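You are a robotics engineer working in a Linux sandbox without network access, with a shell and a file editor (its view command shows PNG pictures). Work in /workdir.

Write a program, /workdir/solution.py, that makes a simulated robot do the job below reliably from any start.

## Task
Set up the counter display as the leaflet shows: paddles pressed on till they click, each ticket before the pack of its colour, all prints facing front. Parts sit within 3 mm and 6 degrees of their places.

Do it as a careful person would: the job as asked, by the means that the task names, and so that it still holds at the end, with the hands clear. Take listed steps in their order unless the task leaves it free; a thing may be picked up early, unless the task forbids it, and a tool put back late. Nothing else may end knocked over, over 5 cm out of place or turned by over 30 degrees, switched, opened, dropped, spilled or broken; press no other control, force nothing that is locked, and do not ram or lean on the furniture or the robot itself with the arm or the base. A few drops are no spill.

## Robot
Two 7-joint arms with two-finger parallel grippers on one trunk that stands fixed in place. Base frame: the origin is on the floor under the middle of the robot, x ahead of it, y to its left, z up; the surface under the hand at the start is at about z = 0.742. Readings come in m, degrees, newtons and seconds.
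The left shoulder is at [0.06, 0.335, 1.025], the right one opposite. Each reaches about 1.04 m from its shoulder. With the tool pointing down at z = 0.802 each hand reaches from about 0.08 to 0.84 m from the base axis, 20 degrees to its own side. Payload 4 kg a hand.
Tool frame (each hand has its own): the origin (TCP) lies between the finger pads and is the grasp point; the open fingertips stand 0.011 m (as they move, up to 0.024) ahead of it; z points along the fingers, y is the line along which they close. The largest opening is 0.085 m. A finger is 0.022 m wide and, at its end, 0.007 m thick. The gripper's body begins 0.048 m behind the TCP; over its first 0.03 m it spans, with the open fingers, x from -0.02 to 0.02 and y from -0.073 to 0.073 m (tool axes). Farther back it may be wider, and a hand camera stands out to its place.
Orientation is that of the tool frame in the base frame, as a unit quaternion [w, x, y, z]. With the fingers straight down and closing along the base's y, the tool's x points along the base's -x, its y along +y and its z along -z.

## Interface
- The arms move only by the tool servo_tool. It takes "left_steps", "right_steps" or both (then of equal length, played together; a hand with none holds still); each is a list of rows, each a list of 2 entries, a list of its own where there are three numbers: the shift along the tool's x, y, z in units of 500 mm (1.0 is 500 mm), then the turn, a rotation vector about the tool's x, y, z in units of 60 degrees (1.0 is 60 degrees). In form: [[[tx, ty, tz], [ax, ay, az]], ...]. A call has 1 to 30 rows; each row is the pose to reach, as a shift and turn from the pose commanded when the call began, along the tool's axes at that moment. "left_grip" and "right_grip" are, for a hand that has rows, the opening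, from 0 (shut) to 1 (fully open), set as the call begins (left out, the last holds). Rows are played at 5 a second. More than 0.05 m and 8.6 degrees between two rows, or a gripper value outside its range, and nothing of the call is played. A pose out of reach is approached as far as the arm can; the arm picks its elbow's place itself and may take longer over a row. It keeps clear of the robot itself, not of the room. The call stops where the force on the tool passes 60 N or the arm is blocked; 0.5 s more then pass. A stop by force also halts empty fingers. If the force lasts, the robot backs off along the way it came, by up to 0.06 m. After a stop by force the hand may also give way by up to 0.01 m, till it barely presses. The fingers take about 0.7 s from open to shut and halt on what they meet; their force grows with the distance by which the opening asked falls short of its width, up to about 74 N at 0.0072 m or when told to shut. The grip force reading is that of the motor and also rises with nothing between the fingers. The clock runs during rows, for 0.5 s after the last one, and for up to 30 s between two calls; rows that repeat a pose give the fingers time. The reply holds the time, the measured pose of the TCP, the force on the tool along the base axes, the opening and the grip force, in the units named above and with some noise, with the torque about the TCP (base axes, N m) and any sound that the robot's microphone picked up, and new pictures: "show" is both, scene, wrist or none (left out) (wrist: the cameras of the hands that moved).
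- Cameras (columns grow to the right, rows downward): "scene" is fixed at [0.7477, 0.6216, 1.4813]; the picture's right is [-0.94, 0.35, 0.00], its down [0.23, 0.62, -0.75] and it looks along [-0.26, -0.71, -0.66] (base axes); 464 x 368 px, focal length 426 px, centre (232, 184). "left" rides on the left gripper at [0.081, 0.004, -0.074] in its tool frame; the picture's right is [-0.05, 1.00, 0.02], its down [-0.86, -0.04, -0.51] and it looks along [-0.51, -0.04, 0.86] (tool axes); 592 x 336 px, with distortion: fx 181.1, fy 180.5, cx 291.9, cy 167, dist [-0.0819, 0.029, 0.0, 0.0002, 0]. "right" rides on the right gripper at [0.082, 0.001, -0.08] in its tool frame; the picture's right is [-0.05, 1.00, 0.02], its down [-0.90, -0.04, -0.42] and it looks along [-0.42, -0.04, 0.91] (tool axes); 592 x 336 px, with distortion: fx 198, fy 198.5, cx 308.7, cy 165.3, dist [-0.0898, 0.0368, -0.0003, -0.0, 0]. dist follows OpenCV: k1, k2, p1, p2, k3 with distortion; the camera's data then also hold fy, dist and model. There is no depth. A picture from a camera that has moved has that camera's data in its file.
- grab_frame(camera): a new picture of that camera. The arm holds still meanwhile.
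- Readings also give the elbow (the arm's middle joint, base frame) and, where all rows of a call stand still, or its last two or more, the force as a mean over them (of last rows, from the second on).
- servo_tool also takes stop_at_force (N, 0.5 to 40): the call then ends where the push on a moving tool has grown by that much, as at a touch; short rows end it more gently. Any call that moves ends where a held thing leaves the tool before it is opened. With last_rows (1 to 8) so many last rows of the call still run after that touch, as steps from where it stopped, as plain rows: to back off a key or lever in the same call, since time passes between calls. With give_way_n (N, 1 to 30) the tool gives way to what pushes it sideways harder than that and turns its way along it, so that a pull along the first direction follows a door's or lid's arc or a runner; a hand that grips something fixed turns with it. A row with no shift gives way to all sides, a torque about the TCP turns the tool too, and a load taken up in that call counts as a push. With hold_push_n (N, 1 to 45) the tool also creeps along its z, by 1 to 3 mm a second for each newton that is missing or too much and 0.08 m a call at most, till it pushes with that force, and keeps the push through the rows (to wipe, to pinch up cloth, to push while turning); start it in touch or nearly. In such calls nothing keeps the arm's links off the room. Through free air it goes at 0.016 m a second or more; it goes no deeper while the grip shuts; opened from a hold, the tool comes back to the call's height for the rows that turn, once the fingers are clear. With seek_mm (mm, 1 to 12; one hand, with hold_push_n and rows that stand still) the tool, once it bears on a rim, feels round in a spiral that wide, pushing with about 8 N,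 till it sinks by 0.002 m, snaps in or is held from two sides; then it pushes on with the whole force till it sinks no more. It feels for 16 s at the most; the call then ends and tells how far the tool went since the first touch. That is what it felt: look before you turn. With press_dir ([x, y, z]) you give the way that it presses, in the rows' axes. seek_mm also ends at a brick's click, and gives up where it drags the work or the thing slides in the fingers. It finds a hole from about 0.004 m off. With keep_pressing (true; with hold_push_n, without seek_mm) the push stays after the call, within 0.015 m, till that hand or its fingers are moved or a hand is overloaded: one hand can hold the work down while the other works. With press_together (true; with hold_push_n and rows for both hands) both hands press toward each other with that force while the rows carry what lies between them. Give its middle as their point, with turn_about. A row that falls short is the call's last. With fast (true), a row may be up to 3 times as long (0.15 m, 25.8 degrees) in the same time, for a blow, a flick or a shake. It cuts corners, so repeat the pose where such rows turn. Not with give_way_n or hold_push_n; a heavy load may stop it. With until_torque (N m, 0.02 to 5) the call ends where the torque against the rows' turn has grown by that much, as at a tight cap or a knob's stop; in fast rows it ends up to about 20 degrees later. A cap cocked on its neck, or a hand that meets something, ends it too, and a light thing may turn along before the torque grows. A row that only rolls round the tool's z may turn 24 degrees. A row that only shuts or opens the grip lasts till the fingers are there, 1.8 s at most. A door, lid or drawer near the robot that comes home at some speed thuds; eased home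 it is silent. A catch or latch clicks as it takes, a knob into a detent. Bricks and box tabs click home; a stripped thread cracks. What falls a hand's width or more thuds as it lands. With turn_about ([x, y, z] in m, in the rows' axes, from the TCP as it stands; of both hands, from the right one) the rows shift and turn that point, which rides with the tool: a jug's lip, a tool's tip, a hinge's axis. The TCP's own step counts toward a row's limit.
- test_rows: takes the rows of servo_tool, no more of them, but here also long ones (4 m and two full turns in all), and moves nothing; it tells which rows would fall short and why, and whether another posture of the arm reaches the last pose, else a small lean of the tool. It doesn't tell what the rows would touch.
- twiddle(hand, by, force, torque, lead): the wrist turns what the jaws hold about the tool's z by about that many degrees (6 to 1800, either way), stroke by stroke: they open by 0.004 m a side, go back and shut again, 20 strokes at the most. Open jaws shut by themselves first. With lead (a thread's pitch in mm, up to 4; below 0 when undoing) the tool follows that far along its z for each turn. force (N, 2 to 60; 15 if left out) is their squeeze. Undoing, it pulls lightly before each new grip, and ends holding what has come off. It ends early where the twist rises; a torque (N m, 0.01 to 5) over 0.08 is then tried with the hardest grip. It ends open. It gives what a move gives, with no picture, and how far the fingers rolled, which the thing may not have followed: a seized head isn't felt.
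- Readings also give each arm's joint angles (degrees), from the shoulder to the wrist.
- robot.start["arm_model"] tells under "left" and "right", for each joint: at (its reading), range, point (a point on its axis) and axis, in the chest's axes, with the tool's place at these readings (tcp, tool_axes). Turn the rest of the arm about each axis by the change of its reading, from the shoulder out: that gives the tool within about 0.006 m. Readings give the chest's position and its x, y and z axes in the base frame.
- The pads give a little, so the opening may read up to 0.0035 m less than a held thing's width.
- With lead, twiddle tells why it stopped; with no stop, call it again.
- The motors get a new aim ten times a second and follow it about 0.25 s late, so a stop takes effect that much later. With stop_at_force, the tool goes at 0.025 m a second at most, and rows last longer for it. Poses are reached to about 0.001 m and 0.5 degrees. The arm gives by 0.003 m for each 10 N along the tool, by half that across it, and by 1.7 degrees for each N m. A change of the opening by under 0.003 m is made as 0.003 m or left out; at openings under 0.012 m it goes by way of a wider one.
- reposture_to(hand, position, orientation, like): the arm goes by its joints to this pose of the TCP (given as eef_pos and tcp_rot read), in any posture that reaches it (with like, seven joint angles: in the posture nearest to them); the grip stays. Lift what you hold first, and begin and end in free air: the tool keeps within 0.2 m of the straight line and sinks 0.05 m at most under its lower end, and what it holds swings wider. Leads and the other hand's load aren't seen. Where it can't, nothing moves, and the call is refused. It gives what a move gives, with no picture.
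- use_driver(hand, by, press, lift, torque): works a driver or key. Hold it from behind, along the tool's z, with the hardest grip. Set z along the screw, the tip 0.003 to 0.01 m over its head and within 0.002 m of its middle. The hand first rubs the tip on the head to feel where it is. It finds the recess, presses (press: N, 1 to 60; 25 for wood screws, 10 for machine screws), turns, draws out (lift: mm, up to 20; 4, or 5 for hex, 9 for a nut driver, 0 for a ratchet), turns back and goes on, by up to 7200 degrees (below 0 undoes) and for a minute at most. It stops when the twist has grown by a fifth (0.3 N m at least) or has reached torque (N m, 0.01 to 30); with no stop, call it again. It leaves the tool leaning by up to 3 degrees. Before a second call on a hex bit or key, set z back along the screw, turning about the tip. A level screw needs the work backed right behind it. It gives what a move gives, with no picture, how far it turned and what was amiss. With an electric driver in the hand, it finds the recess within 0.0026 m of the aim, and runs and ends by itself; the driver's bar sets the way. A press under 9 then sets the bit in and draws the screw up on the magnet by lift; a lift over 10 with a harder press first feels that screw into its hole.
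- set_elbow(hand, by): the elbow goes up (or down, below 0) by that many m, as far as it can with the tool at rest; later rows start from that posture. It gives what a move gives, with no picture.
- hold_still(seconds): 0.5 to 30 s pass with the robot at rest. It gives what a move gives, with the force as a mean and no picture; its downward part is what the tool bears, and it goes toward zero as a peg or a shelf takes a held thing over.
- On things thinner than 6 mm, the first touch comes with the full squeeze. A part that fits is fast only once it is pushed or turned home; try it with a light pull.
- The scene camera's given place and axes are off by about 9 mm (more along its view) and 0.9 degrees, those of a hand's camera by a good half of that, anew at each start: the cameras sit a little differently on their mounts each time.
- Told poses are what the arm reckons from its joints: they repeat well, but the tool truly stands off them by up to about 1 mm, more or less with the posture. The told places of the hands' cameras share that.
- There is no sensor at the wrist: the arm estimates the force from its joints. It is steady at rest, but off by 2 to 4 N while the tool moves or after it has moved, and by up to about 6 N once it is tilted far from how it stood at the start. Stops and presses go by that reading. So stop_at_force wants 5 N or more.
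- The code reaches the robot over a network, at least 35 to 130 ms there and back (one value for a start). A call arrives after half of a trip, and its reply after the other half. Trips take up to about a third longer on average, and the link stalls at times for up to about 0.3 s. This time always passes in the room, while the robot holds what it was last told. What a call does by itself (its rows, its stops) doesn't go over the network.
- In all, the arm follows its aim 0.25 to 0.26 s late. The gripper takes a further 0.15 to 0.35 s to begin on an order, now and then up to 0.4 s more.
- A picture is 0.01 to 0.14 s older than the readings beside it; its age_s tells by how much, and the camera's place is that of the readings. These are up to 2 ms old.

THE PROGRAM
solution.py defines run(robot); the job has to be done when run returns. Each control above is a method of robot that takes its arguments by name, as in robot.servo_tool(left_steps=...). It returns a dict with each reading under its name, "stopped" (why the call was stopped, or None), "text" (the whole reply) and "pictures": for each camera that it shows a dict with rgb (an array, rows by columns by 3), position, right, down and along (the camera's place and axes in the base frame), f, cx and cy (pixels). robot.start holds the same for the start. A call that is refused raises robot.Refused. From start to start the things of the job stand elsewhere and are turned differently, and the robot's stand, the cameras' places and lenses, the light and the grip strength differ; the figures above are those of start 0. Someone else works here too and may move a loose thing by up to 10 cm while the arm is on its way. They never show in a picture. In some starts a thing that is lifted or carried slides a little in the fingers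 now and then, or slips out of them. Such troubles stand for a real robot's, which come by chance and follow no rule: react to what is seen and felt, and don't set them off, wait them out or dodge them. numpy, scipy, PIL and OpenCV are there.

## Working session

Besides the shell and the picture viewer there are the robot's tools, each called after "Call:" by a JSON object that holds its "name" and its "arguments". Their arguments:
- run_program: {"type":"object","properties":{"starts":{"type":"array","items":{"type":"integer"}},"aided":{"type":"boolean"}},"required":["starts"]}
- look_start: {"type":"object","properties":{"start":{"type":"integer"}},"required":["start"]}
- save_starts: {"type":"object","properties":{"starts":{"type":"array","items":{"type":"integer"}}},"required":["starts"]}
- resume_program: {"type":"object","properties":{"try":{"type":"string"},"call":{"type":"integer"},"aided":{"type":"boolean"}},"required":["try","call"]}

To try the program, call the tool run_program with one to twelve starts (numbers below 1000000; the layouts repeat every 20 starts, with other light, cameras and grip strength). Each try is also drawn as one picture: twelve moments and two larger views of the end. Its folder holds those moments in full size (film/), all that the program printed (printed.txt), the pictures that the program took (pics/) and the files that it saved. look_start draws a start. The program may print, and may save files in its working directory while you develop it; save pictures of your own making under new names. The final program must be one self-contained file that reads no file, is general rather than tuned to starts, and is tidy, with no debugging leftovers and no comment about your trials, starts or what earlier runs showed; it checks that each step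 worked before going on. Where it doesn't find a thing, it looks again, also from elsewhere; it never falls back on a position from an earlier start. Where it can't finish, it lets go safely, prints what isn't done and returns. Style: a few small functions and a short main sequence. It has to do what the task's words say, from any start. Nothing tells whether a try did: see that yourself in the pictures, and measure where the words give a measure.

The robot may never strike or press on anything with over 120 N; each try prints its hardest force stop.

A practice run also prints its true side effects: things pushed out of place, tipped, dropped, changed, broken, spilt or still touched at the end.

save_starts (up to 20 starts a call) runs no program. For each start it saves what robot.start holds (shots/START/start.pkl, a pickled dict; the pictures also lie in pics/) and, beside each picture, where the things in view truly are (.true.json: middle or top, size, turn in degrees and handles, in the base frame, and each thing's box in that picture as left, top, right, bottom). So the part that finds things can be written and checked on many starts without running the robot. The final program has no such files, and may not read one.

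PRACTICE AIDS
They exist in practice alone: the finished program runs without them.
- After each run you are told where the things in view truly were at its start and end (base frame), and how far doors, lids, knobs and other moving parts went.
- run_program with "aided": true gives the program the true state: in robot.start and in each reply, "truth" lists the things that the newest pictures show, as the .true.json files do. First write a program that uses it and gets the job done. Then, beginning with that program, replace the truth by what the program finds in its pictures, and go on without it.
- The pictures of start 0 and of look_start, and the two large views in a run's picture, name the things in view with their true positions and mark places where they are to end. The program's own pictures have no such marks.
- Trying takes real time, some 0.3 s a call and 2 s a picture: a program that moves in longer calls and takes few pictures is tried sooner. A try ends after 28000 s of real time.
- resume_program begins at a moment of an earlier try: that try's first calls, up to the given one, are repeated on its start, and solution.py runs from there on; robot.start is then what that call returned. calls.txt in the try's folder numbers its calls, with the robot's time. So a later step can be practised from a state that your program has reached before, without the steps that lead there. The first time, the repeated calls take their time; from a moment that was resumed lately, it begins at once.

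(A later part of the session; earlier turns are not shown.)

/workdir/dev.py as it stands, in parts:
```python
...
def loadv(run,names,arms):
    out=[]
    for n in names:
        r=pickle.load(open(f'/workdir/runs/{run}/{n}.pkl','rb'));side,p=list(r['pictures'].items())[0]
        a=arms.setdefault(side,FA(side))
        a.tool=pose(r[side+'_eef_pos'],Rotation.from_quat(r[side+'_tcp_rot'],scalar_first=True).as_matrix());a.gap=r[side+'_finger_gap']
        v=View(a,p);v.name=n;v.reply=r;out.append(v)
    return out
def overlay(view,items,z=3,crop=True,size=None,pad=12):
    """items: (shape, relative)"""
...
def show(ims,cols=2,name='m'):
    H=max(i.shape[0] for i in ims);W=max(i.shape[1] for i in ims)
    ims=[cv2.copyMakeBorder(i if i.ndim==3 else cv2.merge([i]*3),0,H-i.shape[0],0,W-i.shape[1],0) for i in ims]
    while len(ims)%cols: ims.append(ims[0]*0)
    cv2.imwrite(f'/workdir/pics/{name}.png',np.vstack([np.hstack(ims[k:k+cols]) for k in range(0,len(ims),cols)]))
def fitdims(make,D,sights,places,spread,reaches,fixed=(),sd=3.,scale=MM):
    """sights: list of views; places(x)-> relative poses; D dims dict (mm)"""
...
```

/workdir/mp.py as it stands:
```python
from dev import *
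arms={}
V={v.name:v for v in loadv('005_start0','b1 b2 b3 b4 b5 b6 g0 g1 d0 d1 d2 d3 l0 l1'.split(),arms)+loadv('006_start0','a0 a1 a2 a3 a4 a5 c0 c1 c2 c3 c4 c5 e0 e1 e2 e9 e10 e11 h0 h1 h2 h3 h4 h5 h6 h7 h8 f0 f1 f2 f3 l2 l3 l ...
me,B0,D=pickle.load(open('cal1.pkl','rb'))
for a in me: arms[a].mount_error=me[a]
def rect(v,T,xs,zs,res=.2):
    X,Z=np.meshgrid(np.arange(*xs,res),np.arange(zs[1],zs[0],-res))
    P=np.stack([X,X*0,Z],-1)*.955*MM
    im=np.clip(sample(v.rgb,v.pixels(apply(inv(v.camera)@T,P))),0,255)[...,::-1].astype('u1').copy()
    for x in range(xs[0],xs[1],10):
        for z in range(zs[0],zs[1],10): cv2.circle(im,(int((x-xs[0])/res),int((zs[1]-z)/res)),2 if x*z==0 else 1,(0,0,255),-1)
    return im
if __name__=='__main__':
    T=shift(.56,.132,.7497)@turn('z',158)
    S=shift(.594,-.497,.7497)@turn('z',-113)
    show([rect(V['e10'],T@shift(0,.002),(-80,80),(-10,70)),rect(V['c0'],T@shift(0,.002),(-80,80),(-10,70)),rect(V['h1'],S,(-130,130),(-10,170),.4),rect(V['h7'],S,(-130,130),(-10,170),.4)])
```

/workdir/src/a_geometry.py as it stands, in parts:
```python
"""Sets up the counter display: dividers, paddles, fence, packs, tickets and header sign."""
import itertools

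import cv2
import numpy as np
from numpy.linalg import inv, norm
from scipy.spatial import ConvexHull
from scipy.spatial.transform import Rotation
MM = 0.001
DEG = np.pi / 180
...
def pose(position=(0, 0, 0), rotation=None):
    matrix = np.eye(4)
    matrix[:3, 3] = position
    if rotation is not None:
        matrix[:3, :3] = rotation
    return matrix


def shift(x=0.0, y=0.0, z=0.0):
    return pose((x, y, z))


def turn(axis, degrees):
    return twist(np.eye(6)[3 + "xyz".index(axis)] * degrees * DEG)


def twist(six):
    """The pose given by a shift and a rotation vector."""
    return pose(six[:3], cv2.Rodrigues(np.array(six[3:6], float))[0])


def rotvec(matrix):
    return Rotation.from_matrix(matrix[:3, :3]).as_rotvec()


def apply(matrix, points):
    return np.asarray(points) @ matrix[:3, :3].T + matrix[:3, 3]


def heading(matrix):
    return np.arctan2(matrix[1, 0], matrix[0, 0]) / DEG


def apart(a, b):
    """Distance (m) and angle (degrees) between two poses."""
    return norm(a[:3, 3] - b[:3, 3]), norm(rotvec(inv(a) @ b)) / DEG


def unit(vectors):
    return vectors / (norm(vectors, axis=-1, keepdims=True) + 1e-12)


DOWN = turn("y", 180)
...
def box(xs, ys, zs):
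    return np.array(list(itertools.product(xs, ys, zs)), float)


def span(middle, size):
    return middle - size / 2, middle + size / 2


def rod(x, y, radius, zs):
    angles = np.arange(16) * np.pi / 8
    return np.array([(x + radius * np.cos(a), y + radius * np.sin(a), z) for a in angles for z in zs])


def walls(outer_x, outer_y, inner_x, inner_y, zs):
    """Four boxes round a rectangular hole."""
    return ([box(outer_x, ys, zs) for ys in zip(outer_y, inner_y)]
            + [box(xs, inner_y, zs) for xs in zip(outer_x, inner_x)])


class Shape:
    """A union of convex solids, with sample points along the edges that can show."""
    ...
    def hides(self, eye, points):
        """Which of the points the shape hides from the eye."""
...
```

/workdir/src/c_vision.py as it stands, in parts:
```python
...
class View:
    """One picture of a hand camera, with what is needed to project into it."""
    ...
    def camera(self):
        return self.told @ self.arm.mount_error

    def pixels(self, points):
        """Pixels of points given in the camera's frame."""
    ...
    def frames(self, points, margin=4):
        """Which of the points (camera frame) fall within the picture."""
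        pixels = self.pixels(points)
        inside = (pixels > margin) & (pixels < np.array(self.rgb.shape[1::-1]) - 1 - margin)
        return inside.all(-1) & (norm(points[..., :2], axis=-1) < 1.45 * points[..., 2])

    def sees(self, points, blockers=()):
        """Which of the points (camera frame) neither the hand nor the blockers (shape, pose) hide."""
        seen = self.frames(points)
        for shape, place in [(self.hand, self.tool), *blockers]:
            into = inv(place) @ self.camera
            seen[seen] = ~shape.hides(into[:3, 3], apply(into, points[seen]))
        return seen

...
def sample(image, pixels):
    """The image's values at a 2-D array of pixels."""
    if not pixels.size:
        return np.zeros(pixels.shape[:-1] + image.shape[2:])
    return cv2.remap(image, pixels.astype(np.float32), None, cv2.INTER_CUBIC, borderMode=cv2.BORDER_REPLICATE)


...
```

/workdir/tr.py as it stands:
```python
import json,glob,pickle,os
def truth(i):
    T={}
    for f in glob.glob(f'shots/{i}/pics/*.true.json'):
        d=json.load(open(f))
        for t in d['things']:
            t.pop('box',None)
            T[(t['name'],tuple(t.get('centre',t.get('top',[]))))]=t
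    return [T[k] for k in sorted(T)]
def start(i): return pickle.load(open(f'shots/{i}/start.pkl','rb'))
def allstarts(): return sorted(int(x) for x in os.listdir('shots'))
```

View /workdir/pics/m.png

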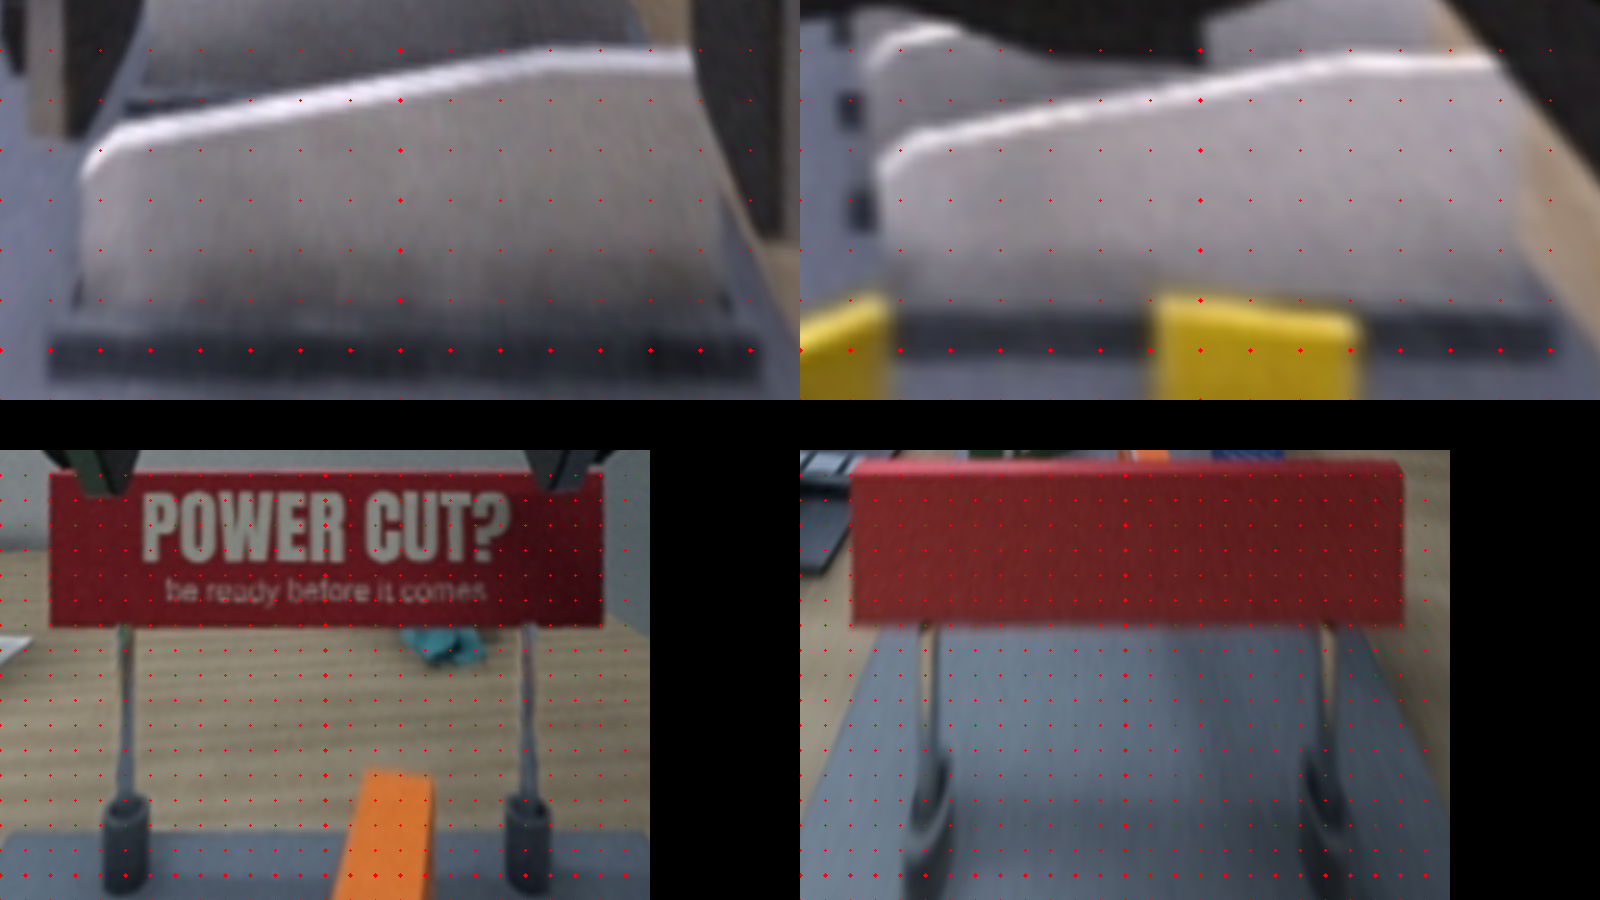

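```bash
cd /workdir; cat > mp2.py <<'E'
from mp import *
import dev
S=.9553*MM
def run(name,make,D,T,names,fixed=(),tilt=.002):
    vs=[V[n] for n in names.split()]
    pl=lambda x:[inv(v.camera@twist(x[6+6*k:]))@T@twist(x) for k,v in enumerate(vs)]
    print(name,end=' ')
    x,D,sh=fitdims(make,D,vs,pl,[.002]*3+[tilt,tilt,.02]+([.0002]*3+[.0006]*3)*len(vs),[5,4,3,3,2,2,2,1.5,1.5],fixed=fixed,scale=S)
    print('   ',(T@twist(x))[:3,3]*1000,round(heading(T@twist(x)),2));R=pl(x)
    return [overlay(v,[(sh,r)],size=(480,320)) for v,r in zip(vs,R)]
def prism(prof,t): return np.array([(x,y,z) for x,z in prof for y in(-t/2,t/2)])
ims=[]
P=lambda x,y,a:shift(x,y,.7497)@turn('z',a)
mk=lambda d:[prism([(-d.L,0),(d.L,0),(d.L,56),(d.a,56),(d.b,d.bz),(d.c,d.cz),(-d.L,d.e)],d.t)]
for T in(P(.589,.237,155),P(.56,.132,158)): r=run('div',mk,dict(L=64,a=30,b=-56,bz=42,c=-61.5,cz=38,e=33,t=4),T,'d1 d3 e1 e2 e9 e10 d2')
ims+=[r[1],r[5]]
mk=lambda d:[box((-d.w,d.w),(-16,d.t),(0,d.h))]+walls((-d.w,d.w),(d.t,d.b),(-d.i,d.i),(d.i0,d.i1),(0,d.f))
for T in(P(.503,.09,-92),P(.547,.082,-12),P(.617,.046,-53)): r=run('pad',mk,dict(w=15,t=-12,h=50,b=16,i=6.5,i0=-4.5,i1=8.5,f=10),T,'d1 d3 e1 e2 e9 e10 e11 a2 c0 b2')
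ims+=[r[6],r[4]]
mk=lambda d:[box(span(0,d.w),span(0,d.d),(0,d.h))]
H='g0 g1 h0 h1 h2 h3 h4 h5 h6 h8'
run('cell',mk,dict(w=54,d=20,h=82),P(.514,-.48,143),H)
run('tea',mk,dict(w=86,d=40,h=78),P(.504,-.375,48),H)
run('bulb',mk,dict(w=54,d=48,h=85),P(.45,-.546,-176),H)
for T in(P(.407,-.398,64),P(.456,-.351,85),P(.364,-.496,75)): r=run('tick',mk,dict(w=46,d=3,h=44),T,H)
mk=lambda d:[box((-d.w,d.w),span(0,d.t),(d.z0,162))]+[rod(x,d.y,d.r,(30,d.z0)) for x in(-d.x,d.x)]
r=run('sign',mk,dict(w=110,t=6,z0=100,y=0,r=4,x=80),P(.594,-.497,-113),'g0 g1 h1 h3 h7 h8 l0 l1 l4',tilt=.02)
mk=lambda d:[box(span(0,d.w),span(0,d.d),(0,d.h))]+walls((-d.a,d.a),(-d.b,d.b),(-d.ai,d.ai),(-d.bi,d.bi),(0,d.hh))+[box((-130,130),(-d.e,260-d.e),(-8,0))]
r=run('fence',mk,dict(w=240,d=4,h=36,a=127,b=6,ai=122,bi=3,hh=10,e=30),P(.7,.098,68),'d1 d2 d3 e1 e2 e9 e10 e11 a4 a5 b1');ims+=[r[4],r[6]]
r=run('leaf',lambda d:[box(span(0,d.w),(0,d.t),(0,d.h))],dict(w=420,t=2,h=320),P(.8,-.1,-118),'l0') if 0 else None
# fingers
allv=[v for v in V.values()]
tiny=Shape([box((0,1),(0,1),(-300,-299))],MM)
for side in('left','right'):
    vs=[v for v in allv if v.arm.side==side and v.name[0]!='f']
    for v in vs: v.hand=tiny
    def mk(d):
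        f=[box((-d.w,d.w),(d.y0,d.y1),(d.z0,d.z1))]
        return f+[s*(1,-1,1) for s in f]
    pl=lambda x:[inv(v.camera)@v.tool@twist(x) for v in vs]
    x,D,sh=fitdims(mk,dict(w=11,y0=42.6,y1=50,z0=-26.5,z1=11),vs,pl,[.001,.001,1e-6,1e-4,1e-4,.003],[4,3,3,2,2,1.5,1.5]);print(x*1000)
    ims.append(overlay(vs[2],[(sh,pl(x)[2])],size=(1440,320))[:,:480])
    print(np.std([(inv(v.tool)@v.told)[:3,3]*1000 for v in vs],0),np.std([rotvec(inv(v.tool)@v.told)/DEG for v in vs],0))
show(ims,4)
E
python3 mp2.py 2>&1 | grep -v '^$'
```

```text
div median 0.106 support 0.78
{'L': 63.78, 'a': 29.65, 'b': -57.4, 'bz': 40.25, 'c': -60.5, 'cz': 37.26, 'e': 34.64, 't': 4.23}
    [588.04 236.58 750.  ] 154.76
div median 0.131 support 0.81
{'L': 64.01, 'a': 31.04, 'b': -57.04, 'bz': 39.67, 'c': -60.7, 'cz': 36.53, 'e': 33.78, 't': 4.06}
    [559.79 132.39 749.95] 158.2
pad median 0.185 support 0.83
{'w': 14.89, 't': -12.54, 'h': 48.76, 'b': 15.7, 'i': 6.27, 'i0': -4.62, 'i1': 7.9, 'f': 11.06}
    [502.45  90.24 750.82] -91.66
pad median 0.186 support 0.89
{'w': 14.74, 't': -12.27, 'h': 49.24, 'b': 15.81, 'i': 6.35, 'i0': -4.64, 'i1': 8.1, 'f': 11.41}
    [547.06  81.74 750.08] -12.06
pad median 0.176 support 0.89
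{'w': 14.77, 't': -12.3, 'h': 49.36, 'b': 15.7, 'i': 6.26, 'i0': -4.64, 'i1': 8.06, 'f': 11.63}
    [616.93  46.55 749.95] -53.56
cell median 0.138 support 0.92
{'w': 54.45, 'd': 19.49, 'h': 81.21}
    [ 512.99 -479.53  750.05] 143.48
tea median 0.142 support 0.9
{'w': 85.41, 'd': 39.49, 'h': 77.46}
    [ 503.42 -375.06  749.7 ] 48.17
bulb median 0.125 support 0.95
{'w': 53.31, 'd': 47.41, 'h': 84.23}
    [ 449.29 -545.91  750.35] -175.4
tick median 0.212 support 0.84
{'w': 46.53, 'd': -0.0, 'h': 43.4}
    [ 406.08 -398.15  747.67] 63.6
tick median 0.132 support 0.82
{'w': 45.48, 'd': 3.04, 'h': 43.59}
    [ 455.5  -351.32  750.09] 84.69
tick median 0.157 support 0.85
{'w': 45.39, 'd': 3.07, 'h': 43.35}
    [ 363.27 -495.68  750.7 ] 74.56
sign median 0.168 support 0.88
{'w': 109.57, 't': 4.05, 'z0': 100.9, 'y': -0.8, 'r': 2.74, 'x': 79.53}
    [ 592.75 -497.33  749.39] -113.0
fence median 0.158 support 0.82
{'w': 239.7, 'd': 4.38, 'h': 36.08, 'a': 125.88, 'b': 6.68, 'ai': 120.41, 'bi': 6.65, 'hh': 9.4, 'e': 29.8}
    [700.63  97.99 748.53] 68.17
median 0.29 support 0.73
{'w': 12.44, 'y0': 44.12, 'y1': 49.42, 'z0': -24.97, 'z1': 13.45}
[-1.15  0.14  0.    0.02  0.   -0.05]
[0.16 0.22 0.15] [0.12 0.09 0.04]
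median 0.325 support 0.75
{'w': 12.69, 'y0': 44.83, 'y1': 50.02, 'z0': -25.81, 'z1': 15.05}
[-2.69  0.12  0.    0.05  0.    0.41]
[0.13 0.17 0.19] [0.11 0.09 0.06]
```

View /workdir/pics/m.png

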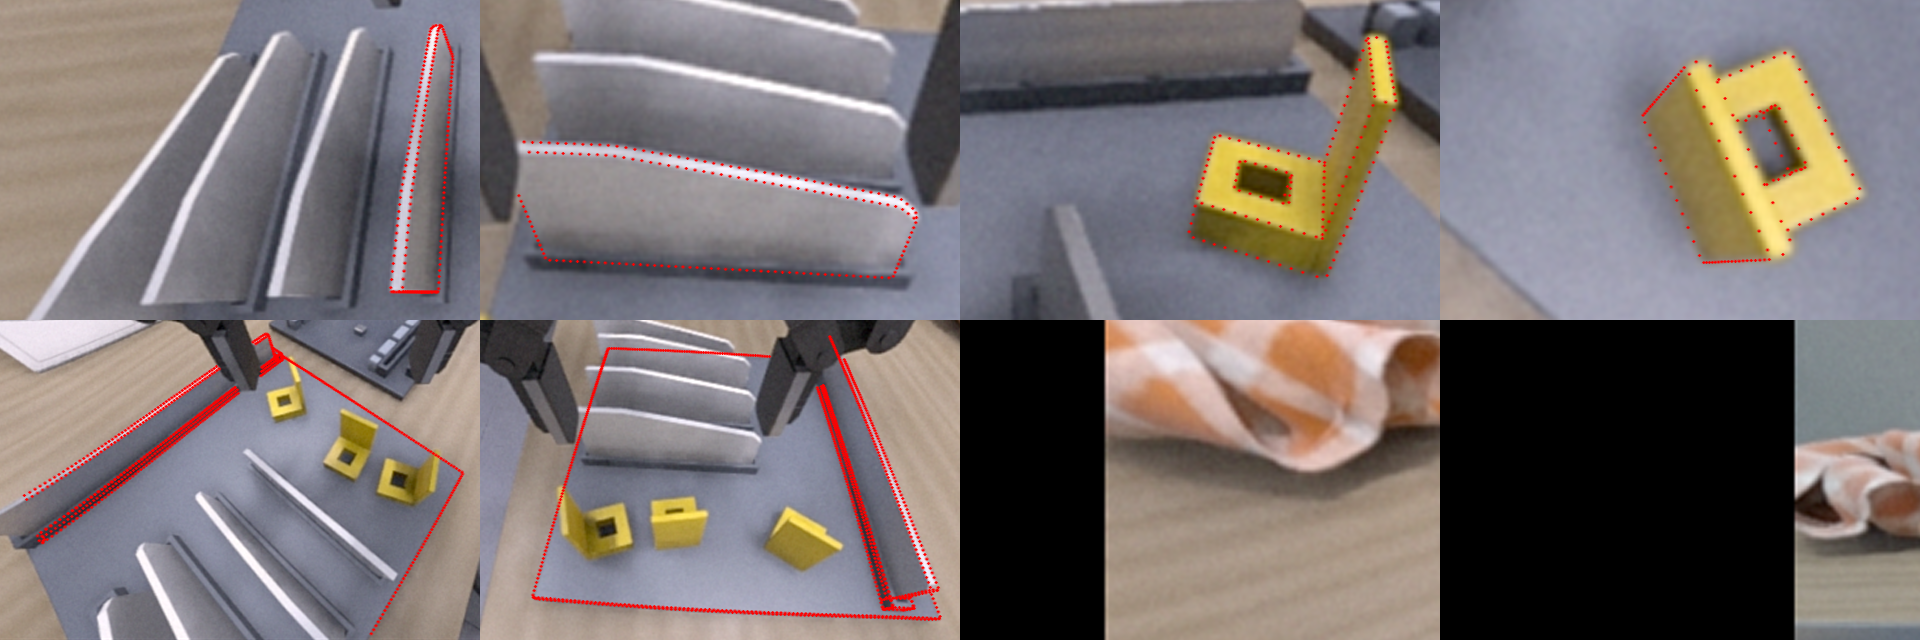

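```bash
cd /workdir
python3 - <<'E'
s=open('src/a_geometry.py').read()
s=s.replace("import itertools\n","import itertools\nfrom dataclasses import dataclass\nfrom functools import lru_cache\n")
open('src/a_geometry.py','w').write(s)
E
cat > src/b_models.py <<'E'


# ---------------------------------------------------------------- the kit and the hand, in mm
# Each part stands on z = 0 and is gripped along y; its front is -y. The kit's scale is measured.

PACKS = {"orange": (54, 20, 82), "green": (86, 40, 78), "blue": (54, 48, 85)}
SLOT_PITCH, FIRST_SLOT = 32, -112
DIVIDER_Y, FENCE_Y, TICKET_Y, SIGN_Y, PACK_FRONT_Y = 4.7, -65.8, -91.8, 87.1, -47.0
DECK_HEIGHT, BOARD_HEIGHT = 11.5, 8
POSTS = (-80, 80)

DIVIDER = [[(x, y, z) for y in (-2, 2) for x, z in
            ((-64, 0), (64, 0), (64, 56), (30.5, 56), (-57, 40.2), (-61.5, 37), (-64, 32))]]
PADDLE = [box((-15, 15), (-2, 2), (0, 50))] + walls((-15, 15), (2, 30), span(0, 12.6), span(16, 12.6), (0, 12))
FENCE = [box((-120, 120), (-2, 2), (0, 36))]
TICKET = [box((-23, 23), (-1.6, 1.6), (0, 44))]
SIGN = [box((-110, 110), (-2, 2), (100, 162))] + [rod(x, 0, 3.5, (0, 100)) for x in POSTS]


def pack_solids(colour):
    width, depth, height = PACKS[colour]
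    return [box(span(0, width), span(0, depth), (0, height))]


def lanes(order):
    """For packs in this order: the dividers' x, and each lane's colour, middle x and stud y."""
    widths = [SLOT_PITCH * np.ceil(PACKS[colour][0] / SLOT_PITCH) for colour in order]
    borders = FIRST_SLOT + np.cumsum([0] + widths)
    return borders, [(colour, border + width / 2, PACKS[colour][1] - 27.75)
                     for colour, border, width in zip(order, borders, widths)]


def base_solids(order=()):
    slots = [span(FIRST_SLOT + SLOT_PITCH * k, 7.2) for k in range(8)]
    teeth = np.r_[-124.6, np.ravel(slots), 124.6].reshape(-1, 2)
    solids = [box((-134.5, 134.5), (-99.7, 99.7), (-9, 0))]
    solids += [box(xs, ys, (0, 15.4)) for xs in teeth for ys in ((-58.6, -48.8), (58.2, 68))]
    solids += walls(span(0, 251.5), (-72.3, -58.6), span(0, 242.4), span(FENCE_Y, 6.5), (0, 14.6))
    solids += [rod(x, SIGN_Y, 8.85, (0, 28.1)) for x in POSTS]
    for _, x, stud_y in lanes(order)[1]:
        solids += walls(span(x, 55.6), span(TICKET_Y, 11.9), span(x, 49), span(TICKET_Y, 5.8), (0, 13.4))
        solids.append(box(span(x, 11.2), span(stud_y, 11.2), (0, 8.8)))
    return solids


def fingertip(gap):
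    """How far the fingertips stand ahead of the TCP at this opening."""
    return np.sqrt(0.0575 ** 2 - (gap / 2 - 0.0057) ** 2) - 0.033


@lru_cache(None)
def hand_shape(gap):
    """Fingers, palm, camera and wrist in the tool's frame."""
    y, z = gap / 2 / MM, fingertip(gap) / MM
    finger = [box((-11, 11), (y, y + 7.5), (z - 38, z)),
              np.r_[box((-8, 8), (y + 6, y + 9), [z - 14]), box((-8, 8), (y + 2, y + 14), (z - 38, z - 20))],
              np.r_[box((-19.5, 19.5), (y + 1, y + 14), [z - 39]), box((-19.5, 19.5), (6, 20), [-78])],
              np.r_[box((-14, 14), (y + 14, y + 31), [z - 45]), box((-14, 14), (45, 70), [-72 - y / 3])]]
    body = [box((-32, 32), (-40, 40), (-140, -63)), box((-65, 70), (-50, 50), (-310, -125))]
    return Shape(finger + [solid * (1, -1, 1) for solid in finger] + body, MM, 8 * MM)


CAMERA_HOUSING = Shape([box((55, 112), (-30, 30), (-115, -60)), box((40, 112), (-48, 48), (-210, -115))], MM, 8 * MM)
E
cat > src/d_search.py <<'E'


# ---------------------------------------------------------------- searching the counter

HUES = {"red": (352, 14), "orange": (21, 11), "yellow": (50, 12), "green": (138, 28), "blue": (216, 18)}


def colour_map(view, colour):
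    """How much each pixel looks like the colour, from 0 to 1."""
    rgb = view.rgb / view.arm.grey
    if colour not in HUES:
        return np.clip(0.6 * np.log(rgb.min(2) + 0.05) + 0.45, 0, 1)
    hue, saturation, value = cv2.split(cv2.cvtColor(rgb, cv2.COLOR_RGB2HSV))
    middle, width = HUES[colour]
    pale = 0.45 if colour in ("orange", "yellow") else 0.25
    return (np.clip(3 - 2 * abs((hue - middle + 180) % 360 - 180) / width, 0, 1)
            * np.clip((saturation - pale) / 0.15, 0, 1) * np.clip(value / 0.15 - 1, 0, 1))


class Layers:
    """Level slices through a region, each holding what the views agree on there: colour and edge direction."""

    def __init__(self, views, colour, low, high, cell):
        self.cell, self.slices = cell, {}
        self.grid = np.stack(np.meshgrid(*(np.arange(a, b, cell) for a, b in zip(low[:2], high[:2]))), -1)
        self.images = [(view, np.dstack([view.rgb, colour_map(view, colour)])) for view in views]

    def at(self, height):
        level = round(height / (2 * MM))
        if level not in self.slices:
            self.slices[level] = self.slice(level * 2 * MM)
        return self.slices[level]

    def slice(self, height):
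        size = self.grid.shape[1::-1]
        coarse = cv2.resize(self.grid, (size[0] // 4, size[1] // 4))
        points = np.dstack([coarse, np.full(coarse.shape[:2], height)])
        total, count = np.zeros((*self.grid.shape[:2], 3), np.float32), np.float32(0.7)
        for view, image in self.images:
            local = apply(inv(view.camera), points)
            seen = view.sees(local.reshape(-1, 3)).reshape(coarse.shape[:2]) & (norm(local, axis=2) < 0.6)
            if seen.any():
                flat = sample(image, cv2.resize(view.pixels(local), size))
                dx, dy = (cv2.Sobel(flat[..., :3], -1, *way) / 8 for way in ((1, 0), (0, 1)))
                xx, yy, xy = (np.einsum("ijk,ijk->ij", a, b) for a, b in ((dx, dx), (dy, dy), (dx, dy)))
                weight = cv2.resize(seen.astype(np.float32), size)[..., None] ** 2
                total += weight * np.dstack([flat[..., 3], (xx - yy) / (xx + yy + 100), 2 * xy / (xx + yy + 100)])
                count = count + weight
        return cv2.GaussianBlur(total / count, (0, 0), 0.5).transpose(2, 0, 1).copy()


def top_outline(shape, rest):
    """Points round the upward faces of a shape resting so, and their level outward directions."""
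    one, two = shape.one @ rest[:3, :3].T, shape.two @ rest[:3, :3].T
    points = apply(rest, shape.points)
    open_above = ~shape.hides(apply(inv(rest), (0, 0, 9)), shape.points + 0.3 * MM * (shape.one + shape.two))
    index = np.flatnonzero(((one[:, 2] > 0.7) != (two[:, 2] > 0.7)) & open_above)
    index = np.random.default_rng(0).permutation(index)[:40 + len(index) // 8]
    return points[index], unit(np.where(one[:, 2:] > 0.7, two, one)[index, :2])


def scan(layers, shape, rest, floor, yaws, colour_weight):
    """Slide and turn the resting shape over the region; the likeliest (score, pose) of each turn."""
    outline, outward = top_outline(shape, rest)
    border = int(norm(outline[:, :2], axis=1).max() / layers.cell) + 4
    rows, columns = np.array(layers.grid.shape[:2]) - 2 * border
    found = []
    for yaw in yaws:
        spin = turn("z", yaw)
        score = np.zeros((rows, columns), np.float32)
        for point, (nx, ny) in zip(apply(spin, outline), outward @ spin[:2, :2].T):
            layer = layers.at(floor + point[2])
            terms = ((0, -2, colour_weight), (0, 3, -colour_weight), (1, 0, nx * nx - ny * ny), (2, 0, 2 * nx * ny))
            for channel, out, weight in terms:
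                column = border + round((point[0] + nx * out * MM) / layers.cell)
                row = border + round((point[1] + ny * out * MM) / layers.cell)
                cv2.scaleAdd(layer[channel, row:row + rows, column:column + columns], float(weight), score, score)
        for _ in range(4):
            _, best, _, (column, row) = cv2.minMaxLoc(score)
            cv2.circle(score, (column, row), round(0.012 / layers.cell), -99, -1)
            found.append((best / len(outline), shift(*layers.grid[row + border, column + border], floor) @ spin @ rest))
    return found


def distinct(scored, count, distance=0.012, angle=25):
    """The best-scored poses that differ from each other."""
    kept = []
    for _, place in sorted(scored, key=lambda entry: -entry[0]):
        if not any(norm(place[:3, 3] - other[:3, 3]) < distance and apart(place, other)[1] < angle for other in kept):
            kept.append(place)
            if len(kept) == count:
                break
    return kept


def refine(views, shape, place, spread, reaches, blockers=()):
    """The pose near the given one that fits the views best, and its support. spread: mm and degrees, own axes."""
    def moved(x):
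        return place @ shift(*shape.middle) @ twist(x) @ shift(*-shape.middle)

    into = np.array([inv(view.camera) for view in views])
    x, support = fit([(view, shape, blockers) for view in views], lambda x: into @ moved(x),
                     np.multiply(spread, [MM] * 3 + [DEG] * 3), reaches)
    return moved(x), support


def spot_base(view, shape, middle, radius, yaws):
    """The base's pose as this one view shows it, and its support."""
    layers = Layers([view], "white", middle - radius - 0.19, middle + radius + 0.19, 2.5 * MM)
    scored = [entry for rise in (-0.024, -0.012, 0, 0.012, 0.024)
              for entry in scan(layers, shape, np.eye(4), middle[2] + rise, yaws, 0)]
    fits = [refine([view], shape, place, (5, 5, 10, 1, 1, 3), (5, 4, 3, 2, 2)) for place in distinct(scored, 6, 0.008, 5)]
    return max(fits, key=lambda entry: entry[1])
E
cat > src/e_arm.py <<'E'


# ---------------------------------------------------------------- the arms

UPPER_ARM, FOREARM, WRIST_TO_TCP, FULL_OPENING = 0.4208, 0.3144, 0.3095, 0.085


class Trouble(Exception):
    """A step did not work out."""


class Arm:
    def __init__(self, robot, side):
        self.robot, self.side = robot, side
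        self.outward = 1 if side == "left" else -1
        self.read(robot.start)
        model = robot.start["arm_model"][side]
        self.shoulder = np.add(robot.start["chest position"], model["point"][1])
        self.limits = np.array(model["range"])
        frame, self.signs = np.eye(4), []
        for name, axis, angle in zip("zyzyzyz", model["axis"], model["at"]):
            self.signs.append(np.sign(frame[:3, "xyz".index(name)] @ axis))
            frame = frame @ turn(name, self.signs[-1] * angle)
        self.flange = frame[:3, :3].T @ np.array(model["tool_axes"]).T
        self.mount_error, self.grey = np.eye(4), np.full(3, 110, np.float32)
        self.mount = inv(self.tool) @ View(self, robot.start["pictures"][side]).told

    def read(self, reply):
        rotation = Rotation.from_quat(np.roll(reply[f"{self.side}_tcp_rot"], -1)).as_matrix()
        self.tool = pose(reply[f"{self.side}_eef_pos"], rotation)
        self.gap = float(np.clip(reply[f"{self.side}_finger_gap"], 0, FULL_OPENING))
        self.force = np.array(reply[f"{self.side}_contact_force"])
        self.joints = np.array(reply[f"{self.side}_joint angles"])
        return reply

    def posture(self, tool):
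        """The least awkward joint angles for a tool pose: (awkwardness, angles, points along the arm)."""
        wrist = apply(tool, (0, 0, -WRIST_TO_TCP))
        reach, way = norm(wrist - self.shoulder), unit(wrist - self.shoulder)
        if not 0.26 < reach < UPPER_ARM + FOREARM - 0.004:
            return np.inf, None, None
        along = (UPPER_ARM ** 2 - FOREARM ** 2 + reach ** 2) / (2 * reach)
        up = unit((0, 0, 1) - way * way[2])
        swivel = np.arange(-30, 71, 10)
        bend = np.outer(np.cos(swivel * DEG), up) + np.outer(np.sin(swivel * DEG), self.outward * np.cross(up, way))
        elbow = self.shoulder + along * way + np.sqrt(UPPER_ARM ** 2 - along ** 2) * bend
        upper, fore = unit(elbow - self.shoulder), unit(wrist - elbow)
        hinge = unit(np.cross(upper, fore))
        upper_frame, fore_frame = (np.stack([np.cross(hinge, link), hinge, link], -1) for link in (upper, fore))
        angles = np.c_[zyz(upper_frame), np.arccos((upper * fore).sum(1)) / DEG,
                       zyz(fore_frame.transpose(0, 2, 1) @ tool[:3, :3] @ self.flange.T)] * self.signs
        room = np.minimum(angles - self.limits[:, 0], self.limits[:, 1] - angles)
        room = np.c_[room, abs(angles[:, [1, 5]])]
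        cost = (np.maximum(0, 1 - room / 35) ** 2).sum(1) * 4 + ((swivel - 5) / 70) ** 2
        cost[room.min(1) < 8] = np.inf
        best = np.argmin(cost)
        joints = (self.shoulder, elbow[best], wrist, tool[:3, 3])
        return cost[best], angles[best], np.vstack([np.linspace(a, b, 8) for a, b in zip(joints, joints[1:])])

    def servo(self, rows, opening=None, **options):
        options[f"{self.side}_steps"] = rows
        if opening is not None:
            options[f"{self.side}_grip"] = float(np.clip(opening / FULL_OPENING, 0, 1))
        return self.read(self.robot.servo_tool(**options))

    def move(self, target, speed=0.15, **options):
        """Go straight to the target in one call."""
        relative = inv(self.tool) @ target
        distance, angle = apart(self.tool, target)
        count = int(min(28, max(distance * 5 / speed, angle / 7))) + 1
        shares = [k / count for k in range(1, count + 1)] + [1]
        return self.servo([[(relative[:3, 3] * share / 0.5).tolist(), (rotvec(relative) * share / (60 * DEG)).tolist()]
                           for share in shares], **options)

    def glide(self, target, speed=0.15, **options):
        """Go straight to the target through free air, and make sure of having arrived."""
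        self.move(target, speed, **options)
        distance, angle = apart(self.tool, target)
        if distance > 0.006 or angle > 3:
            raise Trouble(f"the {self.side} hand was held up")

    def grip(self, opening, rows=1):
        return self.servo([[[0, 0, 0], [0, 0, 0]]] * rows, opening)

    def travel(self, target, height):
        """Go to the target, crossing over with the TCP at this height at least."""
        above = shift(z=max(0, height - target[2, 3])) @ target
        angles = self.posture(above)[1]
        if angles is None:
            raise Trouble(f"out of the {self.side} hand's reach")
        if self.tool[2, 3] < height - 0.005:
            self.glide(shift(z=height - self.tool[2, 3]) @ self.tool)
        quaternion = np.roll(Rotation.from_matrix(above[:3, :3]).as_quat(), 1)
        self.read(self.robot.reposture_to(hand=self.side, position=above[:3, 3].tolist(),
                                          orientation=quaternion.tolist(), like=angles.tolist()))
        self.glide(target)

    def look(self):
        return View(self, self.robot.grab_frame(camera=self.side)["pictures"][self.side])

    def gaze(self, point, yaw, distance, pitch=0):
        """A tool pose whose camera looks at the point along this heading, leaning if the reach asks for it."""
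        rotation = turn("z", yaw) @ turn("y", -pitch) @ DOWN
        tool = shift(*point - apply(rotation @ self.mount, (0, -0.15 * distance, distance))) @ rotation
        axis = unit(np.cross(point - self.shoulder, (0, 0, 1)))
        leaning = {lean: twist(np.r_[point, axis * lean * DEG]) @ shift(*-point) @ tool for lean in range(0, 41, 5)}
        return leaning[min(leaning, key=lambda lean: self.posture(leaning[lean])[0] + lean / 15)]


def zyz(frames):
    """Euler angles (degrees) of a stack of rotations."""
    return np.c_[np.arctan2(frames[:, 1, 2], frames[:, 0, 2]), np.arccos(np.clip(frames[:, 2, 2], -1, 1)),
                 np.arctan2(frames[:, 2, 1], -frames[:, 2, 0])] / DEG
E
cat > t1.py <<'E'
from dev import *
from tr import *
sh=Shape(base_solids(),.96*MM)
ims=[]
for i in allstarts()[:12]:
    s=start(i);rb=types.SimpleNamespace(start=s);o=[]
    for side in('left','right'):
        a=Arm(rb,side);v=View(a,s['pictures'][side]);t=time.time()
        if i<1: print(a.joints,a.posture(a.tool)[:2],a.signs,a.flange)
        T,sup=spot_base(v,sh,np.array([.55,-.08,.753]),.25,range(-150,-29,4))
        o+=[(T[:3,3]*1000).round(),round(heading(T)),round(sup,2),round(time.time()-t,1)]
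        ims.append(overlay(v,[(sh,inv(v.camera)@T)],size=(260,200)))
    print(i,*o)
show(ims,6)
E
python3 t1.py
```

```text
[  3.4  34.7 -35.5  76.2  20.   75.2 140.9] (np.float64(0.06038954048529223), array([  5.12,  33.52, -33.25,  76.67,  18.25,  75.1 , 141.5 ])) [np.float64(-1.0), np.float64(1.0), np.float64(1.0), np.float64(1.0), np.float64(1.0), np.float64(1.0), np.float64(1.0)] [[-1. -0.  0.]
 [ 0. -1. -0.]
 [ 0. -0.  1.]]
[-37.8  32.5 -77.1  85.   31.6  87.3 141.4] (np.float64(0.4146203414828847), array([-38.58,  30.47, -77.16,  85.77,  29.68,  87.2 , 141.69])) [np.float64(1.0), np.float64(1.0), np.float64(-1.0), np.float64(1.0), np.float64(-1.0), np.float64(1.0), np.float64(-1.0)] [[-1.  0. -0.]
 [-0. -1. -0.]
 [-0. -0.  1.]]
0 [ 566. -150.  734.] -109 0.88 1.5 [ 563. -151.  741.] -110 0.84 1.5
1 [ 595. -181.  736.] -77 0.91 1.5 [ 591. -164.  735.] -76 0.83 1.5
2 [625. -58. 734.] -109 0.82 1.4 [616. -62. 757.] -109 0.87 1.5
3 [657. -72. 734.] -117 0.9 1.4 [657. -67. 740.] -117 0.77 1.5
4 [604.  43. 752.] -77 0.87 1.5 [603.  41. 760.] -77 0.81 1.4
5 [515. -73. 735.] -152 0.85 1.4 [515. -70. 747.] -151 0.76 1.4
6 [577.  45. 728.] -80 0.81 1.5 [581.  51. 733.] -80 0.87 1.5
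7 [683. -21. 741.] -67 0.76 1.4 [681.  -1. 735.] -67 0.71 1.4
8 [ 521. -212.  768.] -85 0.87 1.4 [ 522. -224.  779.] -85 0.8 1.4
9 [487. -84. 737.] -99 0.89 1.4 [493. -62. 738.] -98 0.89 1.4
10 [513. 137. 776.] -79 0.36 1.5 [ 683. -112.  733.] -77 0.73 1.5
11 [ 569. -141.  729.] -145 0.92 1.4 [ 583. -126.  734.] -146 0.78 1.4
```

```bash
cd /workdir; cat > src/f_setup.py <<'E'


# ---------------------------------------------------------------- getting to know the place

USUAL_SCALE = 0.96 * MM
OVER_ALL = 0.21


def rest(arm, height):
    """Take the arm out of the way, to its own side."""
    target = shift(0.33, 0.52 * arm.outward, height + 0.08) @ turn("z", -90 * arm.outward) @ DOWN
    if apart(arm.tool, target)[0] > 0.02:
        arm.travel(target, height)


def find_base(robot, arms, shape):
    """The base's rough pose, from the first pictures or else from further ones."""
    counter = np.array([0.55, 0, 0.75])

    def views():
        for arm in arms:
            yield View(arm, robot.start["pictures"][arm.side])
        for x, arm in itertools.product((0.55, 0.4, 0.7), arms):
            arm.travel(arm.gaze((x, 0.2 * arm.outward, counter[2]), 0, 0.38), counter[2] + OVER_ALL)
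            yield arm.look()

    for view in views():
        place, support = spot_base(view, shape, counter, 0.35, range(-190, 11, 4))
        if support > 0.66:
            return shift(*place[:3, 3]) @ turn("z", heading(place))
    raise Trouble("the display base was not found")


def calibration_views(arm, shape, base):
    """Pictures of the base from several sides, each with the pose at which it shows the base."""
    middle, seen = base[:3, 3], []
    ahead = np.arctan2(*(middle - arm.shoulder)[1::-1]) / DEG
    for yaw, distance, pitch in ((15, 0.25, 28), (60, 0.21, -12), (130, 0.21, 0), (195, 0.21, 0), (275, 0.22, 8)):
        arm.travel(arm.gaze(middle, ahead + arm.outward * yaw, distance, pitch), middle[2] + OVER_ALL)
        view = arm.look()
        place, support = spot_base(view, shape, middle, 0.06, heading(base) + np.arange(-3, 4, 3))
        if support > 0.55:
            seen.append((view, place))
    if len(seen) < 3:
        raise Trouble(f"the {arm.side} camera does not show the base clearly")
    return seen


def calibrate(arms, shape, base, seen):
    """Solve for how the cameras truly sit; returns the base's pose and the kit's scale."""
    views = [view for view, _ in seen]
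    shown = np.array([inv(view.camera) @ place for view, place in seen])
    spread = np.r_[[0.03] * 3, 1e-4, 1e-4, 0.05, [0.004, 0.004, 0.01, 0.01, 0.01, 0.01] * 2, 0.04]

    def relatives(x):
        mounts = [twist(x[6:]), twist(x[12:])]
        sized = base @ twist(x) @ np.diag([1 + x[18]] * 3 + [1])
        return np.array([inv(view.told @ mounts[arms.index(view.arm)]) @ sized for view in views])

    def misfit(x):
        error = (relatives(x * spread) / (1 + x[18] * spread[18]) - shown)[:, :3] * (100, 100, 100, 1000)
        return np.r_[error.ravel(), x]

    rough = least_squares(misfit, np.zeros(19), loss="soft_l1").x * spread
    fine, support = fit([(view, shape, ()) for view in views], lambda x: relatives(rough + x), spread, (3, 2, 2, 1.5))
    if support < 0.55:
        raise Trouble("the pictures of the base do not agree")
    x = rough + fine
    log('calibrated', support, x * 1000)  # DEV
    arms[0].mount_error, arms[1].mount_error = twist(x[6:]), twist(x[12:])
    return base @ twist(x), USUAL_SCALE * (1 + x[18])
E
sed -i 's/^from scipy.spatial import ConvexHull/from scipy.optimize import least_squares\nfrom scipy.spatial import ConvexHull/' src/a_geometry.py
sed -i 's/^        rotation = turn("z", yaw) @ turn("y", -pitch) @ DOWN/        point, rotation = np.asarray(point), turn("z", yaw) @ turn("y", -pitch) @ DOWN/' src/e_arm.py
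cat > src/x3.py <<'E'
import pickle,time
np.set_printoptions(precision=1,suppress=True,linewidth=200)
def log(*a): open('log.txt','a').write(' '.join(map(str,a))+'\n')
def run(robot):
    arms=[Arm(robot,s) for s in('left','right')];ALL=[]
    ol=Arm.look;ot=Arm.travel
    def look(s):
        v=ol(s);ALL.append(v);return v
    def travel(s,T,h):
        ot(s,T,h);log(s.side,T[:3,3]*1000,s.joints,s.joints-s.posture(T)[1],(s.tool-T)[:3,3]*1000)
    Arm.look=look;Arm.travel=travel
    shape=Shape(base_solids(),USUAL_SCALE)
    base=find_base(robot,arms,shape);h=base[2,3]+OVER_ALL;seen=[]
    for arm,other in(arms,arms[::-1]):
        rest(other,h)
        seen+=calibration_views(arm,shape,base)
    base,scale=calibrate(arms,shape,base,seen);h=base[2,3]+OVER_ALL
    arm.travel(arm.gaze(base[:3,3]+(.32,-.03,.1),0,.33,35),h);arm.look()
    for arm in arms[::-1]:
        for yaw in(0,70,140,210,280):
            arm.travel(arm.gaze(base[:3,3]+(0,.31*arm.outward,.02),yaw*arm.outward,.31,15),h);arm.look()
    pickle.dump(dict(base=base,scale=scale,me={a.side:a.mount_error for a in arms},views=[(v.arm.side,v.lens,v.tool) for v in ALL]),open('data.pkl','wb'))
    print(len(seen),base[:3,3]*1000,heading(base),scale)
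E
cat src/[a-w]_*.py src/x3.py > solution.py
```

```text
(no output)
```

Call:
{"name": "run_program", "arguments": {"starts": [5,6], "aided": true}}

```text
start 5: the program ran to its end; ended at 172 s after 77 calls; force stops 0; side effects: none; picture: runs/007_start5/film.png
truly, at the start (base frame, m): divider middle [0.5, 0.331, 0.766], turned 88.0 degrees; divider middle [0.499, 0.291, 0.766], turned 88.0 degrees; divider middle [0.499, 0.261, 0.766], turned 88.0 degrees; divider middle [0.504, 0.19, 0.766], turned 79.0 degrees; cell pack middle [0.436, -0.402, 0.778], turned 70.0 degrees; orange ticket middle [0.326, -0.471, 0.76], turned 94.0 degrees; tea light pack middle [0.463, -0.316, 0.776], turned -75.0 degrees; green ticket middle [0.359, -0.296, 0.76], turned 81.0 degrees; night bulb pack middle [0.411, -0.482, 0.779], turned 87.0 degrees; blue ticket middle [0.351, -0.356, 0.76], turned 83.0 degrees; front fence middle [0.639, 0.226, 0.756], turned 88.0 degrees; header sign middle [0.553, -0.41, 0.816], turned -101.0 degrees; paddle middle [0.456, 0.162, 0.763], turned -82.0 degrees; paddle middle [0.524, 0.134, 0.763], turned -92.0 degrees; paddle middle [0.581, 0.144, 0.763], turned 41.0 degrees; divider board middle [0.544, 0.229, 0.74], turned -92.0 degrees
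truly, at the end (base frame, m): divider middle [0.5, 0.331, 0.766], turned 88.0 degrees; divider middle [0.499, 0.291, 0.766], turned 88.0 degrees; divider middle [0.499, 0.261, 0.766], turned 88.0 degrees; divider middle [0.504, 0.19, 0.766], turned 79.0 degrees; cell pack middle [0.436, -0.402, 0.778], turned 70.0 degrees; orange ticket middle [0.326, -0.471, 0.76], turned 94.0 degrees; tea light pack middle [0.463, -0.316, 0.776], turned -75.0 degrees; green ticket middle [0.359, -0.296, 0.76], turned 81.0 degrees; night bulb pack middle [0.411, -0.482, 0.779], turned 87.0 degrees; blue ticket middle [0.351, -0.356, 0.76], turned 83.0 degrees; front fence middle [0.639, 0.226, 0.756], turned 88.0 degrees; header sign middle [0.553, -0.41, 0.816], turned -101.0 degrees; paddle middle [0.456, 0.162, 0.763], turned -82.0 degrees; paddle middle [0.524, 0.134, 0.763], turned -92.0 degrees; paddle middle [0.581, 0.144, 0.763], turned 41.0 degrees; goods board middle [0.457, -0.392, 0.748], turned -101.0 degrees
10 [517.3 -70.9 741.3] -151.3447127876661 0.000939637659685219

start 6: the program ran to its end; ended at 175 s after 77 calls; force stops 0; side effects: none; picture: runs/007_start6/film.png
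truly, at the start (base frame, m): divider middle [0.493, 0.464, 0.767], turned 83.0 degrees; divider middle [0.489, 0.425, 0.767], turned -97.0 degrees; divider middle [0.484, 0.386, 0.767], turned -97.0 degrees; divider middle [0.479, 0.346, 0.767], turned 83.0 degrees; cell pack middle [0.622, -0.231, 0.779], turned -112.0 degrees; orange ticket middle [0.52, -0.175, 0.761], turned 96.0 degrees; tea light pack middle [0.602, -0.17, 0.777], turned 40.0 degrees; green ticket middle [0.534, -0.263, 0.761], turned 78.0 degrees; night bulb pack middle [0.629, -0.338, 0.78], turned 29.0 degrees; blue ticket middle [0.548, -0.343, 0.761], turned 96.0 degrees; front fence middle [0.622, 0.349, 0.757], turned 83.0 degrees; header sign middle [0.74, -0.228, 0.817], turned -84.0 degrees; paddle middle [0.422, 0.27, 0.764], turned 146.0 degrees; paddle middle [0.468, 0.267, 0.754], turned -110.0 degrees; paddle middle [0.544, 0.292, 0.764], turned -99.0 degrees; display base middle [0.577, 0.055, 0.752], turned -79.0 degrees
truly, at the end (base frame, m): divider middle [0.493, 0.464, 0.767], turned 83.0 degrees; divider middle [0.489, 0.425, 0.767], turned -97.0 degrees; divider middle [0.484, 0.386, 0.767], turned -97.0 degrees; divider middle [0.479, 0.346, 0.767], turned 83.0 degrees; cell pack middle [0.622, -0.231, 0.779], turned -112.0 degrees; orange ticket middle [0.52, -0.175, 0.761], turned 96.0 degrees; tea light pack middle [0.602, -0.17, 0.777], turned 40.0 degrees; green ticket middle [0.534, -0.263, 0.761], turned 78.0 degrees; night bulb pack middle [0.629, -0.338, 0.78], turned 29.0 degrees; blue ticket middle [0.548, -0.343, 0.761], turned 96.0 degrees; front fence middle [0.622, 0.349, 0.757], turned 83.0 degrees; header sign middle [0.74, -0.228, 0.817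], turned -84.0 degrees; paddle middle [0.422, 0.27, 0.764], turned 146.0 degrees; paddle middle [0.468, 0.267, 0.754], turned -110.0 degrees; paddle middle [0.544, 0.292, 0.764], turned -99.0 degrees; divider board middle [0.528, 0.36, 0.741], turned -97.0 degrees
10 [577.2  54.7 743. ] -79.22046647985782 0.0009352208490284883
```

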